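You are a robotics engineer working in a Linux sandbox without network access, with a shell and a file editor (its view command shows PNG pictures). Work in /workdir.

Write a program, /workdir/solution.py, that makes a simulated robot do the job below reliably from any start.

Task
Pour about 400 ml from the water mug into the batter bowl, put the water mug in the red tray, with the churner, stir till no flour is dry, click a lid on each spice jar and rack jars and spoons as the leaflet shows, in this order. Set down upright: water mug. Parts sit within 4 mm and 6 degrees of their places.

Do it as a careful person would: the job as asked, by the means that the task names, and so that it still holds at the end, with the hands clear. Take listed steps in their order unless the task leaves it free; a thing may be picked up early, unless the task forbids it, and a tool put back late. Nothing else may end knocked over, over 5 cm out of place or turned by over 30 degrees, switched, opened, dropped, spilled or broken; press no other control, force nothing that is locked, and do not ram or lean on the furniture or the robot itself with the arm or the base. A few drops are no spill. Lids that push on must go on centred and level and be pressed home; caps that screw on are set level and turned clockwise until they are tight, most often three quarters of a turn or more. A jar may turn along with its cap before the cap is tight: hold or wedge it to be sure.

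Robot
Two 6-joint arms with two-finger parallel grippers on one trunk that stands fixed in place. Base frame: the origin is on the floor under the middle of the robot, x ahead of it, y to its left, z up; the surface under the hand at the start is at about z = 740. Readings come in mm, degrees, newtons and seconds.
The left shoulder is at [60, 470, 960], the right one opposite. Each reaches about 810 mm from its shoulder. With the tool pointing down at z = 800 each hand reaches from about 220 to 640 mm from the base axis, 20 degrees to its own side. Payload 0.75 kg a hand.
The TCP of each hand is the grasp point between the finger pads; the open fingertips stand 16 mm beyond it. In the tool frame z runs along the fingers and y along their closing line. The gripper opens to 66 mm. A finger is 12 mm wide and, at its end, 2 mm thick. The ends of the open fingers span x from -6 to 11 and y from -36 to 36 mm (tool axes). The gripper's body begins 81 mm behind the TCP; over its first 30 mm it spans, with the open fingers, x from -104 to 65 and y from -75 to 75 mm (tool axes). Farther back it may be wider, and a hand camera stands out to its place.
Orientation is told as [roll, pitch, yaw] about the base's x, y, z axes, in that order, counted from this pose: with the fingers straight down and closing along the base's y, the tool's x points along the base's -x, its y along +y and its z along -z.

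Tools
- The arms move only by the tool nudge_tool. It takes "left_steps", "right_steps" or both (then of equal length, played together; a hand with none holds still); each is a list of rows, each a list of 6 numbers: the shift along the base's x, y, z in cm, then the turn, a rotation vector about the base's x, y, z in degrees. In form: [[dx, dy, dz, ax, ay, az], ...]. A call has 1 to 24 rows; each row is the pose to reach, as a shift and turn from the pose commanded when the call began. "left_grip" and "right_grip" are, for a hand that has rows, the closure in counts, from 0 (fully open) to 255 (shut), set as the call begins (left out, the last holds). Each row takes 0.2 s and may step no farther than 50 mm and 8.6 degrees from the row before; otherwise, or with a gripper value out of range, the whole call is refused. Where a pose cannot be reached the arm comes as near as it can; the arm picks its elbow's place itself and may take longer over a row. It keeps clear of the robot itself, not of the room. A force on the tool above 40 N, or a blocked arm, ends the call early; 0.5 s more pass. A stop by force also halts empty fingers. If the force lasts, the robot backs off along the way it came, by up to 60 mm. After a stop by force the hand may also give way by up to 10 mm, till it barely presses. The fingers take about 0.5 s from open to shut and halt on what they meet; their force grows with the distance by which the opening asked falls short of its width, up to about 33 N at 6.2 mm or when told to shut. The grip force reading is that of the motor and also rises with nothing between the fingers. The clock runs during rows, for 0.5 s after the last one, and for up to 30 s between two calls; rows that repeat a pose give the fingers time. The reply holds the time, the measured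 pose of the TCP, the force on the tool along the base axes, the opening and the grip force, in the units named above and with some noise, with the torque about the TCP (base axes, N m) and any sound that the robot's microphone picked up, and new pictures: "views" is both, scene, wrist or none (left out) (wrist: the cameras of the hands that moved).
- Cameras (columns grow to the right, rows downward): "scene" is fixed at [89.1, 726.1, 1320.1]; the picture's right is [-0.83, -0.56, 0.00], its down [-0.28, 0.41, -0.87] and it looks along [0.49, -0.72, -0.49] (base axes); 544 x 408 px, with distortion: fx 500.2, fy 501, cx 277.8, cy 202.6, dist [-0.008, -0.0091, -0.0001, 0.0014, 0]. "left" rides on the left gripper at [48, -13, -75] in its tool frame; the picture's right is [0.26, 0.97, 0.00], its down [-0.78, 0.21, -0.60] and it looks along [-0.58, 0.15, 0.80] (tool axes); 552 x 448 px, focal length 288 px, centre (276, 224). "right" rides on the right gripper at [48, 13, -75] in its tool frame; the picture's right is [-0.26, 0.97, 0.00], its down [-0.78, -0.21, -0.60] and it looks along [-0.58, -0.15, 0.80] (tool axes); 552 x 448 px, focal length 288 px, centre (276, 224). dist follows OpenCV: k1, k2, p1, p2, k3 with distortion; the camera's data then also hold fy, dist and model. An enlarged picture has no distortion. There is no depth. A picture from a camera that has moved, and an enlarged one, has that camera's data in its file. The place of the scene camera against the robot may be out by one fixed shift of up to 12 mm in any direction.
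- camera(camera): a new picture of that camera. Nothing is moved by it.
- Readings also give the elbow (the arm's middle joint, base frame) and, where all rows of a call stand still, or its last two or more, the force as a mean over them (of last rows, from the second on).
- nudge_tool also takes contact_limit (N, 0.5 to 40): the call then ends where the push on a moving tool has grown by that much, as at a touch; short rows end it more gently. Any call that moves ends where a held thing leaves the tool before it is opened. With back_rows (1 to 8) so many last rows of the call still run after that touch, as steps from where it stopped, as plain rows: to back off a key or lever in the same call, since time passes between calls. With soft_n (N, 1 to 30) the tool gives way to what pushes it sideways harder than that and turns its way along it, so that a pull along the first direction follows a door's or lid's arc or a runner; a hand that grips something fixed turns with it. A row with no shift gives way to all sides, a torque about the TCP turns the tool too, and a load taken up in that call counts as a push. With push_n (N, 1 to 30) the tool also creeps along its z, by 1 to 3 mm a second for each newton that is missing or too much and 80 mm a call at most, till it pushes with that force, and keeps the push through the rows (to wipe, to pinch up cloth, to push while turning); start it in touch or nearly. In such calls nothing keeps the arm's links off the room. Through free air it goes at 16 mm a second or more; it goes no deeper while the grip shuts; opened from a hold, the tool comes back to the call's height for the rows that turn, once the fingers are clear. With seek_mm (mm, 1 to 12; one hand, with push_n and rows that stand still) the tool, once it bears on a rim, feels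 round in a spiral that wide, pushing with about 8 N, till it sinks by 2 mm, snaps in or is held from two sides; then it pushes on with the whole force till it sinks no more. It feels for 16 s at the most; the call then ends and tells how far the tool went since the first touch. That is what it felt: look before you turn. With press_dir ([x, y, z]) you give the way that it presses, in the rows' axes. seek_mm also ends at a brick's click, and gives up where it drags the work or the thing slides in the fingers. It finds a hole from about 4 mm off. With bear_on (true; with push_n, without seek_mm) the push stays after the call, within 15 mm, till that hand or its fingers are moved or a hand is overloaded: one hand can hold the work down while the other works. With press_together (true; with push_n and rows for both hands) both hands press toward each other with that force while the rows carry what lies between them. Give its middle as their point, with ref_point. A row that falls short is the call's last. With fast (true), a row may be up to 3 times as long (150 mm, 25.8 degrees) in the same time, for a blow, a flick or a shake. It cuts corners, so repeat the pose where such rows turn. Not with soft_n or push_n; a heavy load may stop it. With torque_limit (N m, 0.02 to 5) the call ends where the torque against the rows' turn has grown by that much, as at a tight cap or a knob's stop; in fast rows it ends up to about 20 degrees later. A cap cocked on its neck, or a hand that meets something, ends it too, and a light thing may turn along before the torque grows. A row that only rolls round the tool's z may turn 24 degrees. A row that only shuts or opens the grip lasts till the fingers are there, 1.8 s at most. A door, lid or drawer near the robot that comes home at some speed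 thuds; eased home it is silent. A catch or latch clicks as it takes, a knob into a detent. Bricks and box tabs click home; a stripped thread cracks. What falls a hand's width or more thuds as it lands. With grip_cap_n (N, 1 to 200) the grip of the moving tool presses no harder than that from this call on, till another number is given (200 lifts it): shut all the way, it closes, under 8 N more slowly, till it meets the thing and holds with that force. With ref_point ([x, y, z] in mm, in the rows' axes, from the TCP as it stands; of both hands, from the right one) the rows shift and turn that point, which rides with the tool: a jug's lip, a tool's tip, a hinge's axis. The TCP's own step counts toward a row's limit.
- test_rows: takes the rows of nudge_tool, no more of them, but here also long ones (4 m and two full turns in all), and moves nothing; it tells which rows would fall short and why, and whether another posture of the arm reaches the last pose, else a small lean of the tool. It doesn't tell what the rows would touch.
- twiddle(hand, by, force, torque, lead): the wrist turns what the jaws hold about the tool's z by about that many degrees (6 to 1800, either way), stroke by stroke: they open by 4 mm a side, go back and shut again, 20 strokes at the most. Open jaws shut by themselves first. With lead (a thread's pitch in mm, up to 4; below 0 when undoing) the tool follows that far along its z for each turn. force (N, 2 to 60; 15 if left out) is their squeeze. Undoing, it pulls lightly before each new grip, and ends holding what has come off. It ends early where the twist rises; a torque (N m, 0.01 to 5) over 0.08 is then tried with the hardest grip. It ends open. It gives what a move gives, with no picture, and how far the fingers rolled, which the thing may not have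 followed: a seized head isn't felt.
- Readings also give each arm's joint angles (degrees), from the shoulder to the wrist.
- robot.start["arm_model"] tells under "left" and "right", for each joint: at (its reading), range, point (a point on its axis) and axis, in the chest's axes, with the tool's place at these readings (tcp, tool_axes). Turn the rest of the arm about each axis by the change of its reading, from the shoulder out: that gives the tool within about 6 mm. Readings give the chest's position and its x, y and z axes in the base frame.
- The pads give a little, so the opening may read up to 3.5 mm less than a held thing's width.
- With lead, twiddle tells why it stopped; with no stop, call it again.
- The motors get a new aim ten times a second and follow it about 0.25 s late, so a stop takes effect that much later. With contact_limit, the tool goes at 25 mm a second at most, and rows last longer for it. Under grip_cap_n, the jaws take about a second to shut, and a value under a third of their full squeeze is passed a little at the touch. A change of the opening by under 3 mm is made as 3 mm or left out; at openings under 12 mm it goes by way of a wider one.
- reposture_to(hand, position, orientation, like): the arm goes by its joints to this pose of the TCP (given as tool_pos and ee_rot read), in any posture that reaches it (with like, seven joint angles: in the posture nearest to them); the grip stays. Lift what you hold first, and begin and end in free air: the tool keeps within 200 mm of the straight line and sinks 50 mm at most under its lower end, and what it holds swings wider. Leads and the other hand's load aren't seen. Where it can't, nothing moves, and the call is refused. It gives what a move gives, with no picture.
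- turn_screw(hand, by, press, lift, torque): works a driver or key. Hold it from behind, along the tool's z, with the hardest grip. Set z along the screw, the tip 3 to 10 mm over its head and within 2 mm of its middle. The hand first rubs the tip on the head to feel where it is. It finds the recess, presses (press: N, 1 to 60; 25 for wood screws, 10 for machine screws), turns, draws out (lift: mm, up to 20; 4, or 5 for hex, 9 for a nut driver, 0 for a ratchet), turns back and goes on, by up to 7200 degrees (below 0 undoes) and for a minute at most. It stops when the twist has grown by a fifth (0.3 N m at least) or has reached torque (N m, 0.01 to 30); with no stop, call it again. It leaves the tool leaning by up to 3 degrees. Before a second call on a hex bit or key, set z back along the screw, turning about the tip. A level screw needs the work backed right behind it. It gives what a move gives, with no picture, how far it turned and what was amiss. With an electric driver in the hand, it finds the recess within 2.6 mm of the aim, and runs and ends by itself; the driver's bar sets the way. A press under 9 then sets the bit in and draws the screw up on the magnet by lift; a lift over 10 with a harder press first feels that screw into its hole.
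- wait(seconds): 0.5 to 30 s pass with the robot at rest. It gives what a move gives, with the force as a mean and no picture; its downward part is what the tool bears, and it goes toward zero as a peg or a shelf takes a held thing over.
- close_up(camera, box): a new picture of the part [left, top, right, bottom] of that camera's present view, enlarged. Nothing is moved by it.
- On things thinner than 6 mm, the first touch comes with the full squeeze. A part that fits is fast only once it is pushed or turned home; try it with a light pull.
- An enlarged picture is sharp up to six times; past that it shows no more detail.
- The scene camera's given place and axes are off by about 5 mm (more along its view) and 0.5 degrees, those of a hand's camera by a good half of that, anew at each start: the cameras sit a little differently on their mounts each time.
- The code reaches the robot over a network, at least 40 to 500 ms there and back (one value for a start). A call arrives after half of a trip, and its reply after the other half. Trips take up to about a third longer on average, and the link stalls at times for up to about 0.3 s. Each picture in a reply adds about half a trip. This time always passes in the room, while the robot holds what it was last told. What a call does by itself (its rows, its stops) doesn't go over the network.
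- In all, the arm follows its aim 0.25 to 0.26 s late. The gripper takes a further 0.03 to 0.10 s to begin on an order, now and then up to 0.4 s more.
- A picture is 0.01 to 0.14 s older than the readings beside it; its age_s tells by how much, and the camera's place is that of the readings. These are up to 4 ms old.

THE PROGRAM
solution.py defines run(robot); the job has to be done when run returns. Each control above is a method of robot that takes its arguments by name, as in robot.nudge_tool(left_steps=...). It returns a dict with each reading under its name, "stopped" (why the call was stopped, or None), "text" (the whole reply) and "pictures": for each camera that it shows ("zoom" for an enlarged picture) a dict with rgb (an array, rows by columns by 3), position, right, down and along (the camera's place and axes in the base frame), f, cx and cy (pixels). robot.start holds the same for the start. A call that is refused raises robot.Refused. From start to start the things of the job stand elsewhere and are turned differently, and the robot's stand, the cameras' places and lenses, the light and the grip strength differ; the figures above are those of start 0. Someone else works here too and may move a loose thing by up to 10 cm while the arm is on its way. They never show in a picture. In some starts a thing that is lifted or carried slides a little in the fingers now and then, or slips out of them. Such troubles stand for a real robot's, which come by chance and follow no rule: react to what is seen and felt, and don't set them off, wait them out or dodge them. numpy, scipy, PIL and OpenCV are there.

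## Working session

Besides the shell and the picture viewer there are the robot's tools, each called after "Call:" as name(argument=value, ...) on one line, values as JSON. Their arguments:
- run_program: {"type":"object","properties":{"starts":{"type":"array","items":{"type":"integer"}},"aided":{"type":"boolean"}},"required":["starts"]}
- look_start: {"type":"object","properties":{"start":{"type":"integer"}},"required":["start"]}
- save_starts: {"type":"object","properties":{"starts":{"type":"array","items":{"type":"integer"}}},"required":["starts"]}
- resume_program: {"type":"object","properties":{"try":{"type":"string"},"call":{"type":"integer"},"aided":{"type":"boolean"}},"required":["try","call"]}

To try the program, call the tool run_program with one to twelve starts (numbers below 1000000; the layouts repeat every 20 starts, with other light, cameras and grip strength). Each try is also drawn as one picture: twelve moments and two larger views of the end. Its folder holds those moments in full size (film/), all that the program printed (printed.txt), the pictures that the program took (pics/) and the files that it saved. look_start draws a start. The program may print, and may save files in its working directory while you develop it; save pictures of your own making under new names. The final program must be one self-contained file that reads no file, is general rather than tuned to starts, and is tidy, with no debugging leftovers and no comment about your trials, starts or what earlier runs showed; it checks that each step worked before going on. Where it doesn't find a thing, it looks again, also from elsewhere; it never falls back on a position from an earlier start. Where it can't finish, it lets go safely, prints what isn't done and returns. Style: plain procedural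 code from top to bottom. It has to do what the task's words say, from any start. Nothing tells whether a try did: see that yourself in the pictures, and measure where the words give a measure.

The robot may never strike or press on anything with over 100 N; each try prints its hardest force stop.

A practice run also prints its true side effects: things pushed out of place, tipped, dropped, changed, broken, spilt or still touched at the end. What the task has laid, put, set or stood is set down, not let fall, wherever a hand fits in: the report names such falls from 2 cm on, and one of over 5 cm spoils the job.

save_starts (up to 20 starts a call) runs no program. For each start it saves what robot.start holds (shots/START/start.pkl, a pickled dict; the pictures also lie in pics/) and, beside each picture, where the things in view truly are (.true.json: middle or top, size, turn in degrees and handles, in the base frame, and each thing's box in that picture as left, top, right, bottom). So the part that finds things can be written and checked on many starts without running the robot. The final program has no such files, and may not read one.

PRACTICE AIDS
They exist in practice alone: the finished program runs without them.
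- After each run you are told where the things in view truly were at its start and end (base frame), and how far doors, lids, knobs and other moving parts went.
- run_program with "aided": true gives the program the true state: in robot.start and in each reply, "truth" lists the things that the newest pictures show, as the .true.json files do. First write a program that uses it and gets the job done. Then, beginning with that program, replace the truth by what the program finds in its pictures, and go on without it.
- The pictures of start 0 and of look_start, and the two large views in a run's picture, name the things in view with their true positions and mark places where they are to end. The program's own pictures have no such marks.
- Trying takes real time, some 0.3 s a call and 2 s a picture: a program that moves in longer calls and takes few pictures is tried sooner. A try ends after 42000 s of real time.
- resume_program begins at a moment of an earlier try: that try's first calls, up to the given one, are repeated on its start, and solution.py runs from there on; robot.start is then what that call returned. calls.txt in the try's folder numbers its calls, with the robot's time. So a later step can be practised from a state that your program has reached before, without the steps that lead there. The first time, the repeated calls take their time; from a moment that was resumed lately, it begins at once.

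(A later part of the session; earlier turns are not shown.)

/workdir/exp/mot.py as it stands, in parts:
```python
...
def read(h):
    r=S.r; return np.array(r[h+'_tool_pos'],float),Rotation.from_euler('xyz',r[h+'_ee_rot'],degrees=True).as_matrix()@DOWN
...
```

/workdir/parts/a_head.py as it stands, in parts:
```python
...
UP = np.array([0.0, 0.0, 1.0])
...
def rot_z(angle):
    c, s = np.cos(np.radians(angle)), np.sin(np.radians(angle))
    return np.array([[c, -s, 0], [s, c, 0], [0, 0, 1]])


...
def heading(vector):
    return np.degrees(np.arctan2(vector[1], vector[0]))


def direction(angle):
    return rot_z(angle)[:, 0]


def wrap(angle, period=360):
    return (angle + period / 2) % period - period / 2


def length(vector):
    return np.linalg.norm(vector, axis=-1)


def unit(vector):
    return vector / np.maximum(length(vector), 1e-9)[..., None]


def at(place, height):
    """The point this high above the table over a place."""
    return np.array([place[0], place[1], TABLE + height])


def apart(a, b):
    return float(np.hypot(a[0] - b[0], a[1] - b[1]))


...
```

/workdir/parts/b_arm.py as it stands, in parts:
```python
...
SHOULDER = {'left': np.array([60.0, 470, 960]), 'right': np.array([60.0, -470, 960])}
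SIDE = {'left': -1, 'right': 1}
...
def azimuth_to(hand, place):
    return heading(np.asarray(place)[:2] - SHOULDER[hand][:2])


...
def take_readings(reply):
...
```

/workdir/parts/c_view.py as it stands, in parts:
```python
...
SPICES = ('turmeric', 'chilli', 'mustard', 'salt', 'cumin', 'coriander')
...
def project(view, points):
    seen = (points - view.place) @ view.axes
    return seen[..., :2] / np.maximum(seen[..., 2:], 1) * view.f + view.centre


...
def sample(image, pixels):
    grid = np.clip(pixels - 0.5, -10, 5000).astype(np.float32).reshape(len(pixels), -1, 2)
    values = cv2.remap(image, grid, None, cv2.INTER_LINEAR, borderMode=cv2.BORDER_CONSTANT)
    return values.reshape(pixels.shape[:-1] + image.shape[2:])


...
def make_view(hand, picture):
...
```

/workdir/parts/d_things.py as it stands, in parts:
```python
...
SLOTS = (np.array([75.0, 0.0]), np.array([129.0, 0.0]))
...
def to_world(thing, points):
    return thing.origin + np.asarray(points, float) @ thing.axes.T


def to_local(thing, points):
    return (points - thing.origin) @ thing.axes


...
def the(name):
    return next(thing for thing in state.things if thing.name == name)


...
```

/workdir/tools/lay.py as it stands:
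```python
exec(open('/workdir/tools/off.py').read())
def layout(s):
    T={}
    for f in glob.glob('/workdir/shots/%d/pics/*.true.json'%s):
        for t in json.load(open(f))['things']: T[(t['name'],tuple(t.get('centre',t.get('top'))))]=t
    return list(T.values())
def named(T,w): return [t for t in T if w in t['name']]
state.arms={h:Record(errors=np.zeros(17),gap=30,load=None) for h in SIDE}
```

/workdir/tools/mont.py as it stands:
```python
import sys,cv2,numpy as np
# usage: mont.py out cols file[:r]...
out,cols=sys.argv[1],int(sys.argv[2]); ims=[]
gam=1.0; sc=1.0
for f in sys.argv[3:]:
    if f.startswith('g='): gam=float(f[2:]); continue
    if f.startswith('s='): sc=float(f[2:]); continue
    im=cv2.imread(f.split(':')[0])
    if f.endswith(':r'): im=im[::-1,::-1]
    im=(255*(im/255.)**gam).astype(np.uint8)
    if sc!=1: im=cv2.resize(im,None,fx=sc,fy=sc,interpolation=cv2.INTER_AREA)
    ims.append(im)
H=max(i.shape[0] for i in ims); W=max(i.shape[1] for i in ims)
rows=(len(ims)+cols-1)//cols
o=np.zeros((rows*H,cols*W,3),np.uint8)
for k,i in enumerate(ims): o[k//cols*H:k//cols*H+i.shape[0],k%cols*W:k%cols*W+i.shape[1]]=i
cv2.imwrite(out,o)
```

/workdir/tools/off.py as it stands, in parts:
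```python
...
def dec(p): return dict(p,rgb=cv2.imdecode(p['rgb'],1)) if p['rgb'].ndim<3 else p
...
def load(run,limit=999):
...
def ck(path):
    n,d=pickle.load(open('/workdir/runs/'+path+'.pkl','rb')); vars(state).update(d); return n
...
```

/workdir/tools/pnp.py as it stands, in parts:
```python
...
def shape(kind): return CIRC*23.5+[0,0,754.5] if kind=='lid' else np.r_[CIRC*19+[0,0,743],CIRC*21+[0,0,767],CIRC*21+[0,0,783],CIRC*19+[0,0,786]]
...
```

```bash
cd /workdir; ls runs/006_start0 | tr '\n' ' '; cat > /tmp/s.py <<'E'
exec(open('/workdir/tools/lay.py').read())
for s in range(20):
    T=layout(s); r=named(T,'rack')[0]; R=rot_z(r['yaw']); row='%2d slots r%s |'%(s,[int(apart(np.array(r['centre'])+R@np.r_[x,0]+R@[0,-15,0],SHOULDER['right'])) for x in SLOTS])
    for t in named(T,'spoon'):
        p=np.array(t['centre'])+15*direction(t['yaw']); row+=' r%3d rel%4d'%(apart(p,SHOULDER['right']),wrap(t['yaw']+180-azimuth_to('right',p)))
    row+=' | jars '+' '.join('%d'%min(apart(t['centre'],SHOULDER[h]) for h in SIDE)+('L' if apart(t['centre'],SHOULDER['right'])>720 else '') for t in named(T,' jar') if 'lid' not in t['name'])
    print(row)
E
python /tmp/s.py; python - <<'E'
exec(open('/workdir/tools/off.py').read())
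ims=[]
for s in (1,3,4,9):
    T,V,d=pickle.load(open('/workdir/runs/009_start%d/cal.pkl'%s,'rb')); vars(state).update(d); r=the('rack')
    ok=[v for v in V if sample(v.free,project(v,to_world(r,[(50,-72,20),(159,-72,20),(159,72,20),(50,72,20),(100,0,20)]))).min()>.9]; ok.sort(key=lambda v:length(v.place-to_world(r,(100,0,20))))
    for v in ok[:1]:
        x,y=np.meshgrid(np.arange(20,175,.47),np.arange(90,-90,-.47)); im=sample(v.rgb,project(v,to_world(r,np.dstack([x,y,0*x+20])))); im=(255*(im.clip(0,255)/255)**.6).astype(np.uint8)[...,::-1].copy(); print(to_local(r,v.place)); ims.append(im)
o=np.zeros((383+358,1330,3),np.uint8)
for k,i in enumerate(ims): o[:i.shape[0],k*332:k*332+i.shape[1]]=i
for k,n in enumerate((221,223,229)):
    im=cv2.imread('/workdir/runs/012_start1/pics/%d_right.png'%n); o[383:,k*442:k*442+441]=cv2.resize((255*(im/255.)**.7).astype(np.uint8),(441,358))
cv2.imwrite('/workdir/view/a.png',o)
E
```

```text
bowl.png bowl_full.png calls.txt churner.png churner_full.png churner_head.png churner_head_full.png film film.png jar_side.png jar_side_full.png jar_top.png jar_top_full.png lid.png lid_full.png lid_side.png lid_side_full.png log.pkl mug_side.png mug_side_full.png mug_top.png mug_top_full.png pics printed.txt rack.png rack_full.png slots.png slots_full.png solution.py spoon.png spoon_full.png spoon_side.png spoon_side_full.png tray.png tray_full.png  0 slots r[648, 630] | r715 rel 100 r620 rel  78 | jars 556 382 514 576 428 368
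 1 slots r[573, 560] | r365 rel -12 r510 rel  89 | jars 478 490 474 391 602 301
 2 slots r[653, 642] | r329 rel -10 r545 rel  98 | jars 558 448 378 541 683 537L
 3 slots r[637, 615] | r641 rel  72 r551 rel  59 | jars 584 555L 597 520 544 386
 4 slots r[601, 579] | r591 rel  85 r514 rel  93 | jars 464 392 390 541 307 510
 5 slots r[581, 565] | r637 rel  89 r462 rel  67 | jars 552 282 543 525 482 453
 6 slots r[645, 626] | r689 rel 105 r580 rel  79 | jars 294 456 497 559 434 612
 7 slots r[586, 568] | r606 rel 167 r412 rel  42 | jars 451 545 465 557 484 496
 8 slots r[607, 589] | r522 rel -37 r427 rel -84 | jars 481 404 704 476 370 505
 9 slots r[601, 585] | r669 rel  48 r531 rel 100 | jars 286 626 307 505 433 530
10 slots r[566, 555] | r624 rel  38 r467 rel -45 | jars 478 571 341 496 435 465
11 slots r[633, 609] | r680 rel 164 r540 rel  79 | jars 571 545 621 494 452 514
12 slots r[631, 609] | r638 rel-133 r526 rel -92 | jars 315 483 475 433 555 583
13 slots r[623, 607] | r647 rel  87 r388 rel-144 | jars 270 603 268 564 421 354
14 slots r[587, 571] | r642 rel -69 r530 rel  91 | jars 451 552 441 340 426 622
15 slots r[622, 594] | r675 rel  22 r524 rel  90 | jars 244 500 453 604 508 530
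16 slots r[564, 550] | r596 rel  87 r507 rel 137 | jars 362 550 455 499 248 376
17 slots r[581, 561] | r675 rel 173 r428 rel-144 | jars 394 466 366 497 694 601
18 slots r[609, 597] | r629 rel  74 r544 rel  95 | jars 406 537 454 520 418 465
19 slots r[662, 652] | r459 rel 105 r562 rel  96 | jars 312 425 292 573 511 414
[-592.15 -417.15  293.31]
[  98.35 -295.31  298.64]
[ 136.19 -285.24  387.93]
```

View /workdir/view/a.png

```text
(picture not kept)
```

```bash
cd /workdir; cd runs/006_start0 && python ../../tools/mont.py ../../view/a.png 3 g=0.7 s=0.75 slots.png spoon.png spoon_side.png rack.png churner_head.png jar_side.png
```

```text
(no output)
```

View /workdir/view/a.png

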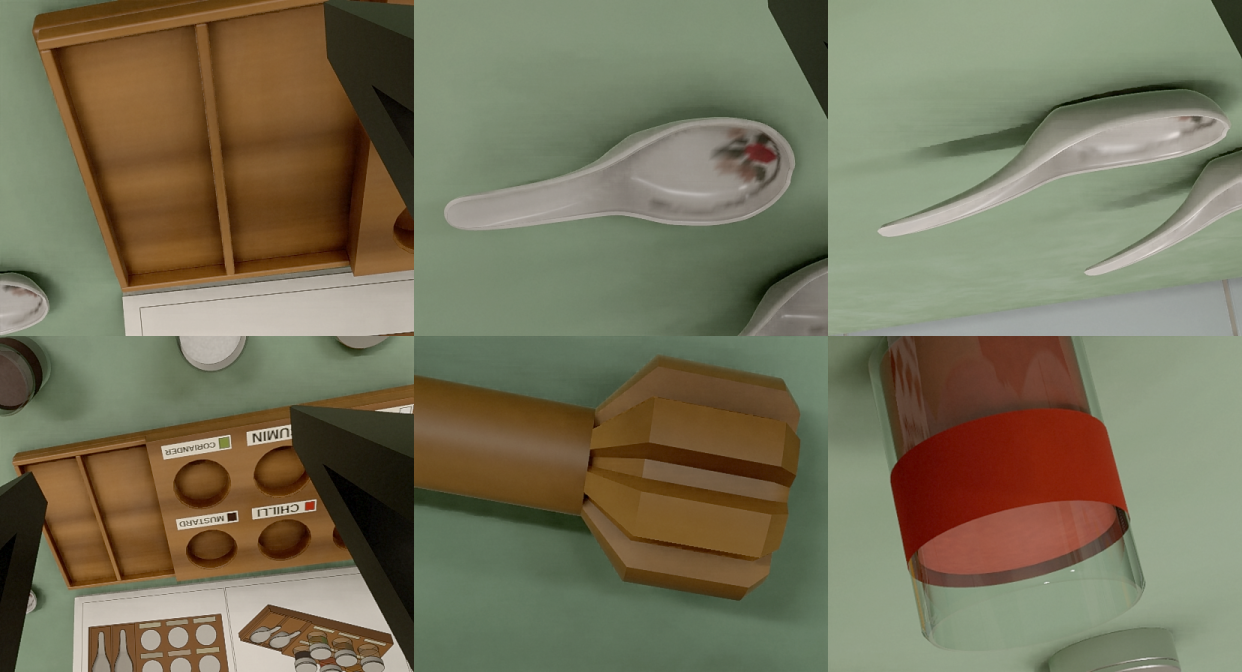

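```bash
cd /workdir && grep -E "press|hover|\] (5|4)[0-9] |snap" runs/011_start1/dbg.txt | head -24 | cut -c1-110; cat > /tmp/b.py <<'E'
exec(open('/workdir/tools/off.py').read())
def bowl_fit(view, origin, reach=14):
    shifts = np.stack(np.meshgrid(*[np.arange(-reach, reach + 0.1, 1.0)] * 2, [0]), -1).reshape(-1, 1, 3)
    outs = np.array([direction(a) for a in range(0, 360, 3)])
    px = [project(view, origin + shifts + r * outs + 79 * UP) for r in (91.3, 93.3, 95, 97)]
    free = sample(view.free, px[1]) > .99
    c = [sample(view.rgb, p) for p in px]
    score = ((np.minimum(length(c[0] - c[1]), 14) - np.minimum(length(c[2] - c[3]), 14)) * free).sum(1) / (free.sum(1) + 20)
    return shifts[score.argmax(), 0], score.max(), free.mean()
C={n:[] for n in SPICES}
for s in (1,2,3,4,5,8,9,13):
    T,V,d=pickle.load(open('/workdir/runs/009_start%d/cal.pkl'%s,'rb')); vars(state).update(d)
    for n in SPICES:
        j=the(n)
        for v in V:
            e=v.place-j.origin
            if .3<unit(e)[2]<.8 and length(e)<520:
                P=j.origin+np.array([21*direction(heading(e)+a)+z*UP for a in (-60,-30,0,30,60) for z in (32,38)]); u=project(v,P)
                if sample(v.free,u).min()>.99 and (P[0]-v.place)@v.axes[:,2]>50: C[n].append(np.median(sample(v.colour,u),0))
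    b=the('bowl'); tb=[t for t in T if 'bowl' in t['name']][0]['centre']; tr=[t for t in T if 'rack' in t['name']][0]['centre']; g=the('rack').origin-tr
    R=[(bowl_fit(v,b.origin),v) for v in V if unit(v.place-b.origin)[2]>.7]
    print(s,'want',(tb+g-b.origin)[:2].round(0),[(f[0][:2].tolist(),round(float(f[1]),1)) for f,v in R if f[2]>.6], 'off:',[round(float(bowl_fit(v,b.origin+[35,20,0])[1]),1) for f,v in R if f[2]>.6])
for n in SPICES: a=np.array(C[n]); print(n,len(a),np.median(a,0),np.percentile(a,80,0)-np.percentile(a,20,0))
for run,c,first in (('014_start1','014_start1/ck_held',51),('015_start1','015_start1/ck_poured',84),('016_start1','016_start1/ck_stirred',141)):
    ck(c); st,log=pickle.load(open('/workdir/runs/%s/log.pkl'%run,'rb')); b=the('bowl'); out=[]
    for n,k,r in log:
        if 'left_tool_pos' in r: take_readings(r)
        if n=='close_up' and k['camera']!='scene':
            v=make_view(k['camera'],dec(r['pictures']['zoom'])); f=bowl_fit(v,at((585,60),0))
            if f[2]>.5: out.append((f[0][:2].tolist(),round(float(f[1]),1)))
    print(run,out[:5])
E
python /tmp/b.py
```

```text
[65] hover [-0.48  0.11 62.71 -0.03 -0.04] [ 0.1 -0.4  2.7]
[66] 59 [-0.11  0.33 59.05 -0.09 -0.07] [0.  0.3 2.3]
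[67] 56 [ 0.17  0.47 56.29 -0.13 -0.1 ] [0.4 0.3 2.3]
[68] 53 [-0.16  0.24 53.78 -0.17 -0.12] [1.3 0.8 2.2]
[69] 50 [-0.29  0.22 49.48 -0.04 -0.06] [-0.2  0.4  2.4]
[70] 47 [-0.12  0.24 47.27 -0.1  -0.05] [ 0.5 -0.4  5.7]
[71] 44 [ 0.81  0.59 46.97 -0.32 -0.17] [-2.  -1.7 12.2]
[72] TEXT right joints allow a turn about the tool's z of: [170.0, -170.0] / heard: snap
[72] press 8 [ 0.75 -0.   45.8  -0.36 -0.19] [ 0.51  0.16 18.51] 46.90
[73] press 16 [ 0.98  0.1  45.75 -0.45 -0.24] [-1.39 -0.38 23.27] 46.90
[74] press 24 [ 0.46  0.07 43.53 -0.27 -0.05] [ 0.59  0.95 23.27] 46.90
[75] press 30 [-1.14 -0.69 38.99  0.27  0.1 ] [ 2.13  2.05 20.55] 46.50
[96] hover [-0.05  1.67 64.4  -0.04  0.05] [1.8 0.6 2.2]
[97] 59 [ 0.04  1.87 59.48 -0.06  0.09] [0.8 0.5 2.1]
[98] 56 [-0.99  1.55 55.77  0.05  0.13] [1.2 0.7 2.8]
[99] 53 [ 0.85  2.16 52.42  0.1   0.09] [-3.9 -0.5  0.5]
[100] 50 [ 0.51  1.3  49.74 -0.18 -0.  ] [2.1 0.6 0.8]
[101] 47 [-0.18  1.18 48.06 -0.02  0.05] [-1.2 -0.4  1.9]
[102] 44 [ 0.29  0.99 46.69 -0.18  0.33] [-3.6 -2.2  8. ]
[103] TEXT right joints allow a turn about the tool's z of: [170.0, -170.0] / heard: snap
[103] press 8 [ 0.96  0.92 45.73 -0.34  0.33] [-0.57 -1.22 14.21] 46.90
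[104] press 16 [ 0.9   0.99 45.62 -0.31  0.24] [ 1.77 -0.27 20.07] 46.90
[105] press 24 [ 0.94  0.79 44.73 -0.38  0.12] [ 3.18  0.64 23.36] 46.90
[106] press 30 [-0.36  0.37 40.76  0.05  0.26] [ 3.36  0.78 22.53] 46.90
1 want [2. 2.] [([4.0, 1.0], 3.8), ([-3.0, -7.0], 3.1), ([6.0, 0.0], 3.8)] off: [1.1, 0.6, 1.0]
2 want [ 4. -0.] [([3.0, -1.0], 4.0), ([4.0, 0.0], 5.1)] off: [1.0, 1.3]
3 want [ 1. -8.] [([3.0, -7.0], 3.8), ([-3.0, -4.0], 3.2), ([5.0, -8.0], 3.0), ([3.0, -9.0], 6.0)] off: [0.6, 1.2, 0.8, 1.4]
4 want [-1. -0.] [([0.0, 1.0], 5.1), ([2.0, -1.0], 4.3), ([2.0, 0.0], 4.9), ([2.0, -1.0], 5.7)] off: [1.4, 0.8, 1.1, 1.0]
5 want [4. 1.] [([3.0, 0.0], 3.3), ([5.0, 1.0], 5.0)] off: [0.6, 1.0]
8 want [5. 1.] [([3.0, -1.0], 5.1), ([3.0, 0.0], 3.7), ([3.0, 0.0], 6.3)] off: [0.8, 0.9, 1.0]
9 want [4. 1.] [([3.0, 2.0], 5.2), ([4.0, 3.0], 3.8), ([3.0, 1.0], 5.2)] off: [1.2, 0.7, 1.1]
13 want [5. 4.] [([4.0, 3.0], 3.5), ([3.0, 3.0], 3.6), ([2.0, 3.0], 5.2)] off: [0.8, 0.8, 0.9]
turmeric 7 [ 0.52 -1.93 -0.32] [0.04 0.12 0.27]
chilli 9 [ 1.69 -0.55 -1.83] [0.3  0.24 0.54]
mustard 8 [ 0.52 -0.16 -2.02] [0.09 0.09 0.18]
salt 14 [0.14 0.11 0.14] [0.02 0.07 0.24]
cumin 6 [ 0.39 -0.54 -0.76] [0.04 0.13 0.13]
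coriander 8 [-0.01 -0.93 -0.64] [0.05 0.19 0.22]
014_start1 [([-1.0, -2.0], 6.5), ([0.0, -2.0], 4.5)]
015_start1 [([-1.0, -3.0], 7.2), ([0.0, -2.0], 5.0)]
016_start1 [([8.0, 1.0], 5.8), ([8.0, 0.0], 6.5), ([8.0, 0.0], 6.2), ([8.0, 0.0], 6.3), ([8.0, 1.0], 6.0)]
```

```bash
cd /workdir; ls -la parts exp tools; cat tools/mk.sh
```

```text
exp:
total 80
drwxr-xr-x  2 agent agent 4096 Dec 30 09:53 .
drwxr-xr-x 10 agent agent 4096 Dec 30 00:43 ..
-rw-r--r--  1 agent agent 1241 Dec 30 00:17 e1.py
-rw-r--r--  1 agent agent 1766 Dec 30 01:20 e10.py
-rw-r--r--  1 agent agent 2307 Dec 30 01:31 e11.py
-rw-r--r--  1 agent agent 2338 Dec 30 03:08 e12.py
-rw-r--r--  1 agent agent 1676 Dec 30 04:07 e13.py
-rw-r--r--  1 agent agent 1369 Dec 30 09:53 e14.py
-rw-r--r--  1 agent agent 1395 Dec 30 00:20 e2.py
-rw-r--r--  1 agent agent 1573 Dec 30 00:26 e3.py
-rw-r--r--  1 agent agent 1450 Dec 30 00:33 e4.py
-rw-r--r--  1 agent agent 1093 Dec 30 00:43 e5.py
-rw-r--r--  1 agent agent  720 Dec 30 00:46 e6.py
-rw-r--r--  1 agent agent  221 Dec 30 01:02 e7.py
-rw-r--r--  1 agent agent 1765 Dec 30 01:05 e8.py
-rw-r--r--  1 agent agent 2099 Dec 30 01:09 e9.py
-rw-r--r--  1 agent agent 1180 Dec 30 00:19 kin.py
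-rw-r--r--  1 agent agent 2240 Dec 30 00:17 lib0.py
-rw-r--r--  1 agent agent 2674 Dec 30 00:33 mot.py
-rw-r--r--  1 agent agent 1978 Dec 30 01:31 mugx.py

parts:
total 72
drwxr-xr-x  2 agent agent  4096 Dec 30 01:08 .
drwxr-xr-x 10 agent agent  4096 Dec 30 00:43 ..
-rw-r--r--  1 agent agent  1714 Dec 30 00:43 a_head.py
-rw-r--r--  1 agent agent  9274 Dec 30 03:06 b_arm.py
-rw-r--r--  1 agent agent  8103 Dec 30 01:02 c_view.py
-rw-r--r--  1 agent agent 17903 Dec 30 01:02 d_things.py
-rw-r--r--  1 agent agent  2559 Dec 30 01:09 dbg.py
-rw-r--r--  1 agent agent  8420 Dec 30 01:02 e_plan.py
-rw-r--r--  1 agent agent  2575 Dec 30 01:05 f_hands.py

tools:
total 56
drwxr-xr-x  2 agent agent 4096 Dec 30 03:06 .
drwxr-xr-x 10 agent agent 4096 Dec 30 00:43 ..
-rw-r--r--  1 agent agent 5631 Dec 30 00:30 calib.py
-rw-r--r--  1 agent agent 2784 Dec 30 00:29 edge.py
-rw-r--r--  1 agent agent  389 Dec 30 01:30 lay.py
-rwxr-xr-x  1 agent agent  107 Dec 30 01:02 mk.sh
-rw-r--r--  1 agent agent  718 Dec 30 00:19 mont.py
-rw-r--r--  1 agent agent 2564 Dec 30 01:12 off.py
-rw-r--r--  1 agent agent 4597 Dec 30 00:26 pnp.py
-rw-r--r--  1 agent agent 1285 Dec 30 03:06 replay.py
-rw-r--r--  1 agent agent  503 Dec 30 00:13 sheet.py
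-rw-r--r--  1 agent agent 1940 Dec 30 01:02 t2.py
#!/bin/bash
cd /workdir; cat parts/[a-z]_*.py parts/dbg.py "$@" > solution.py; python -c "import solution"
```

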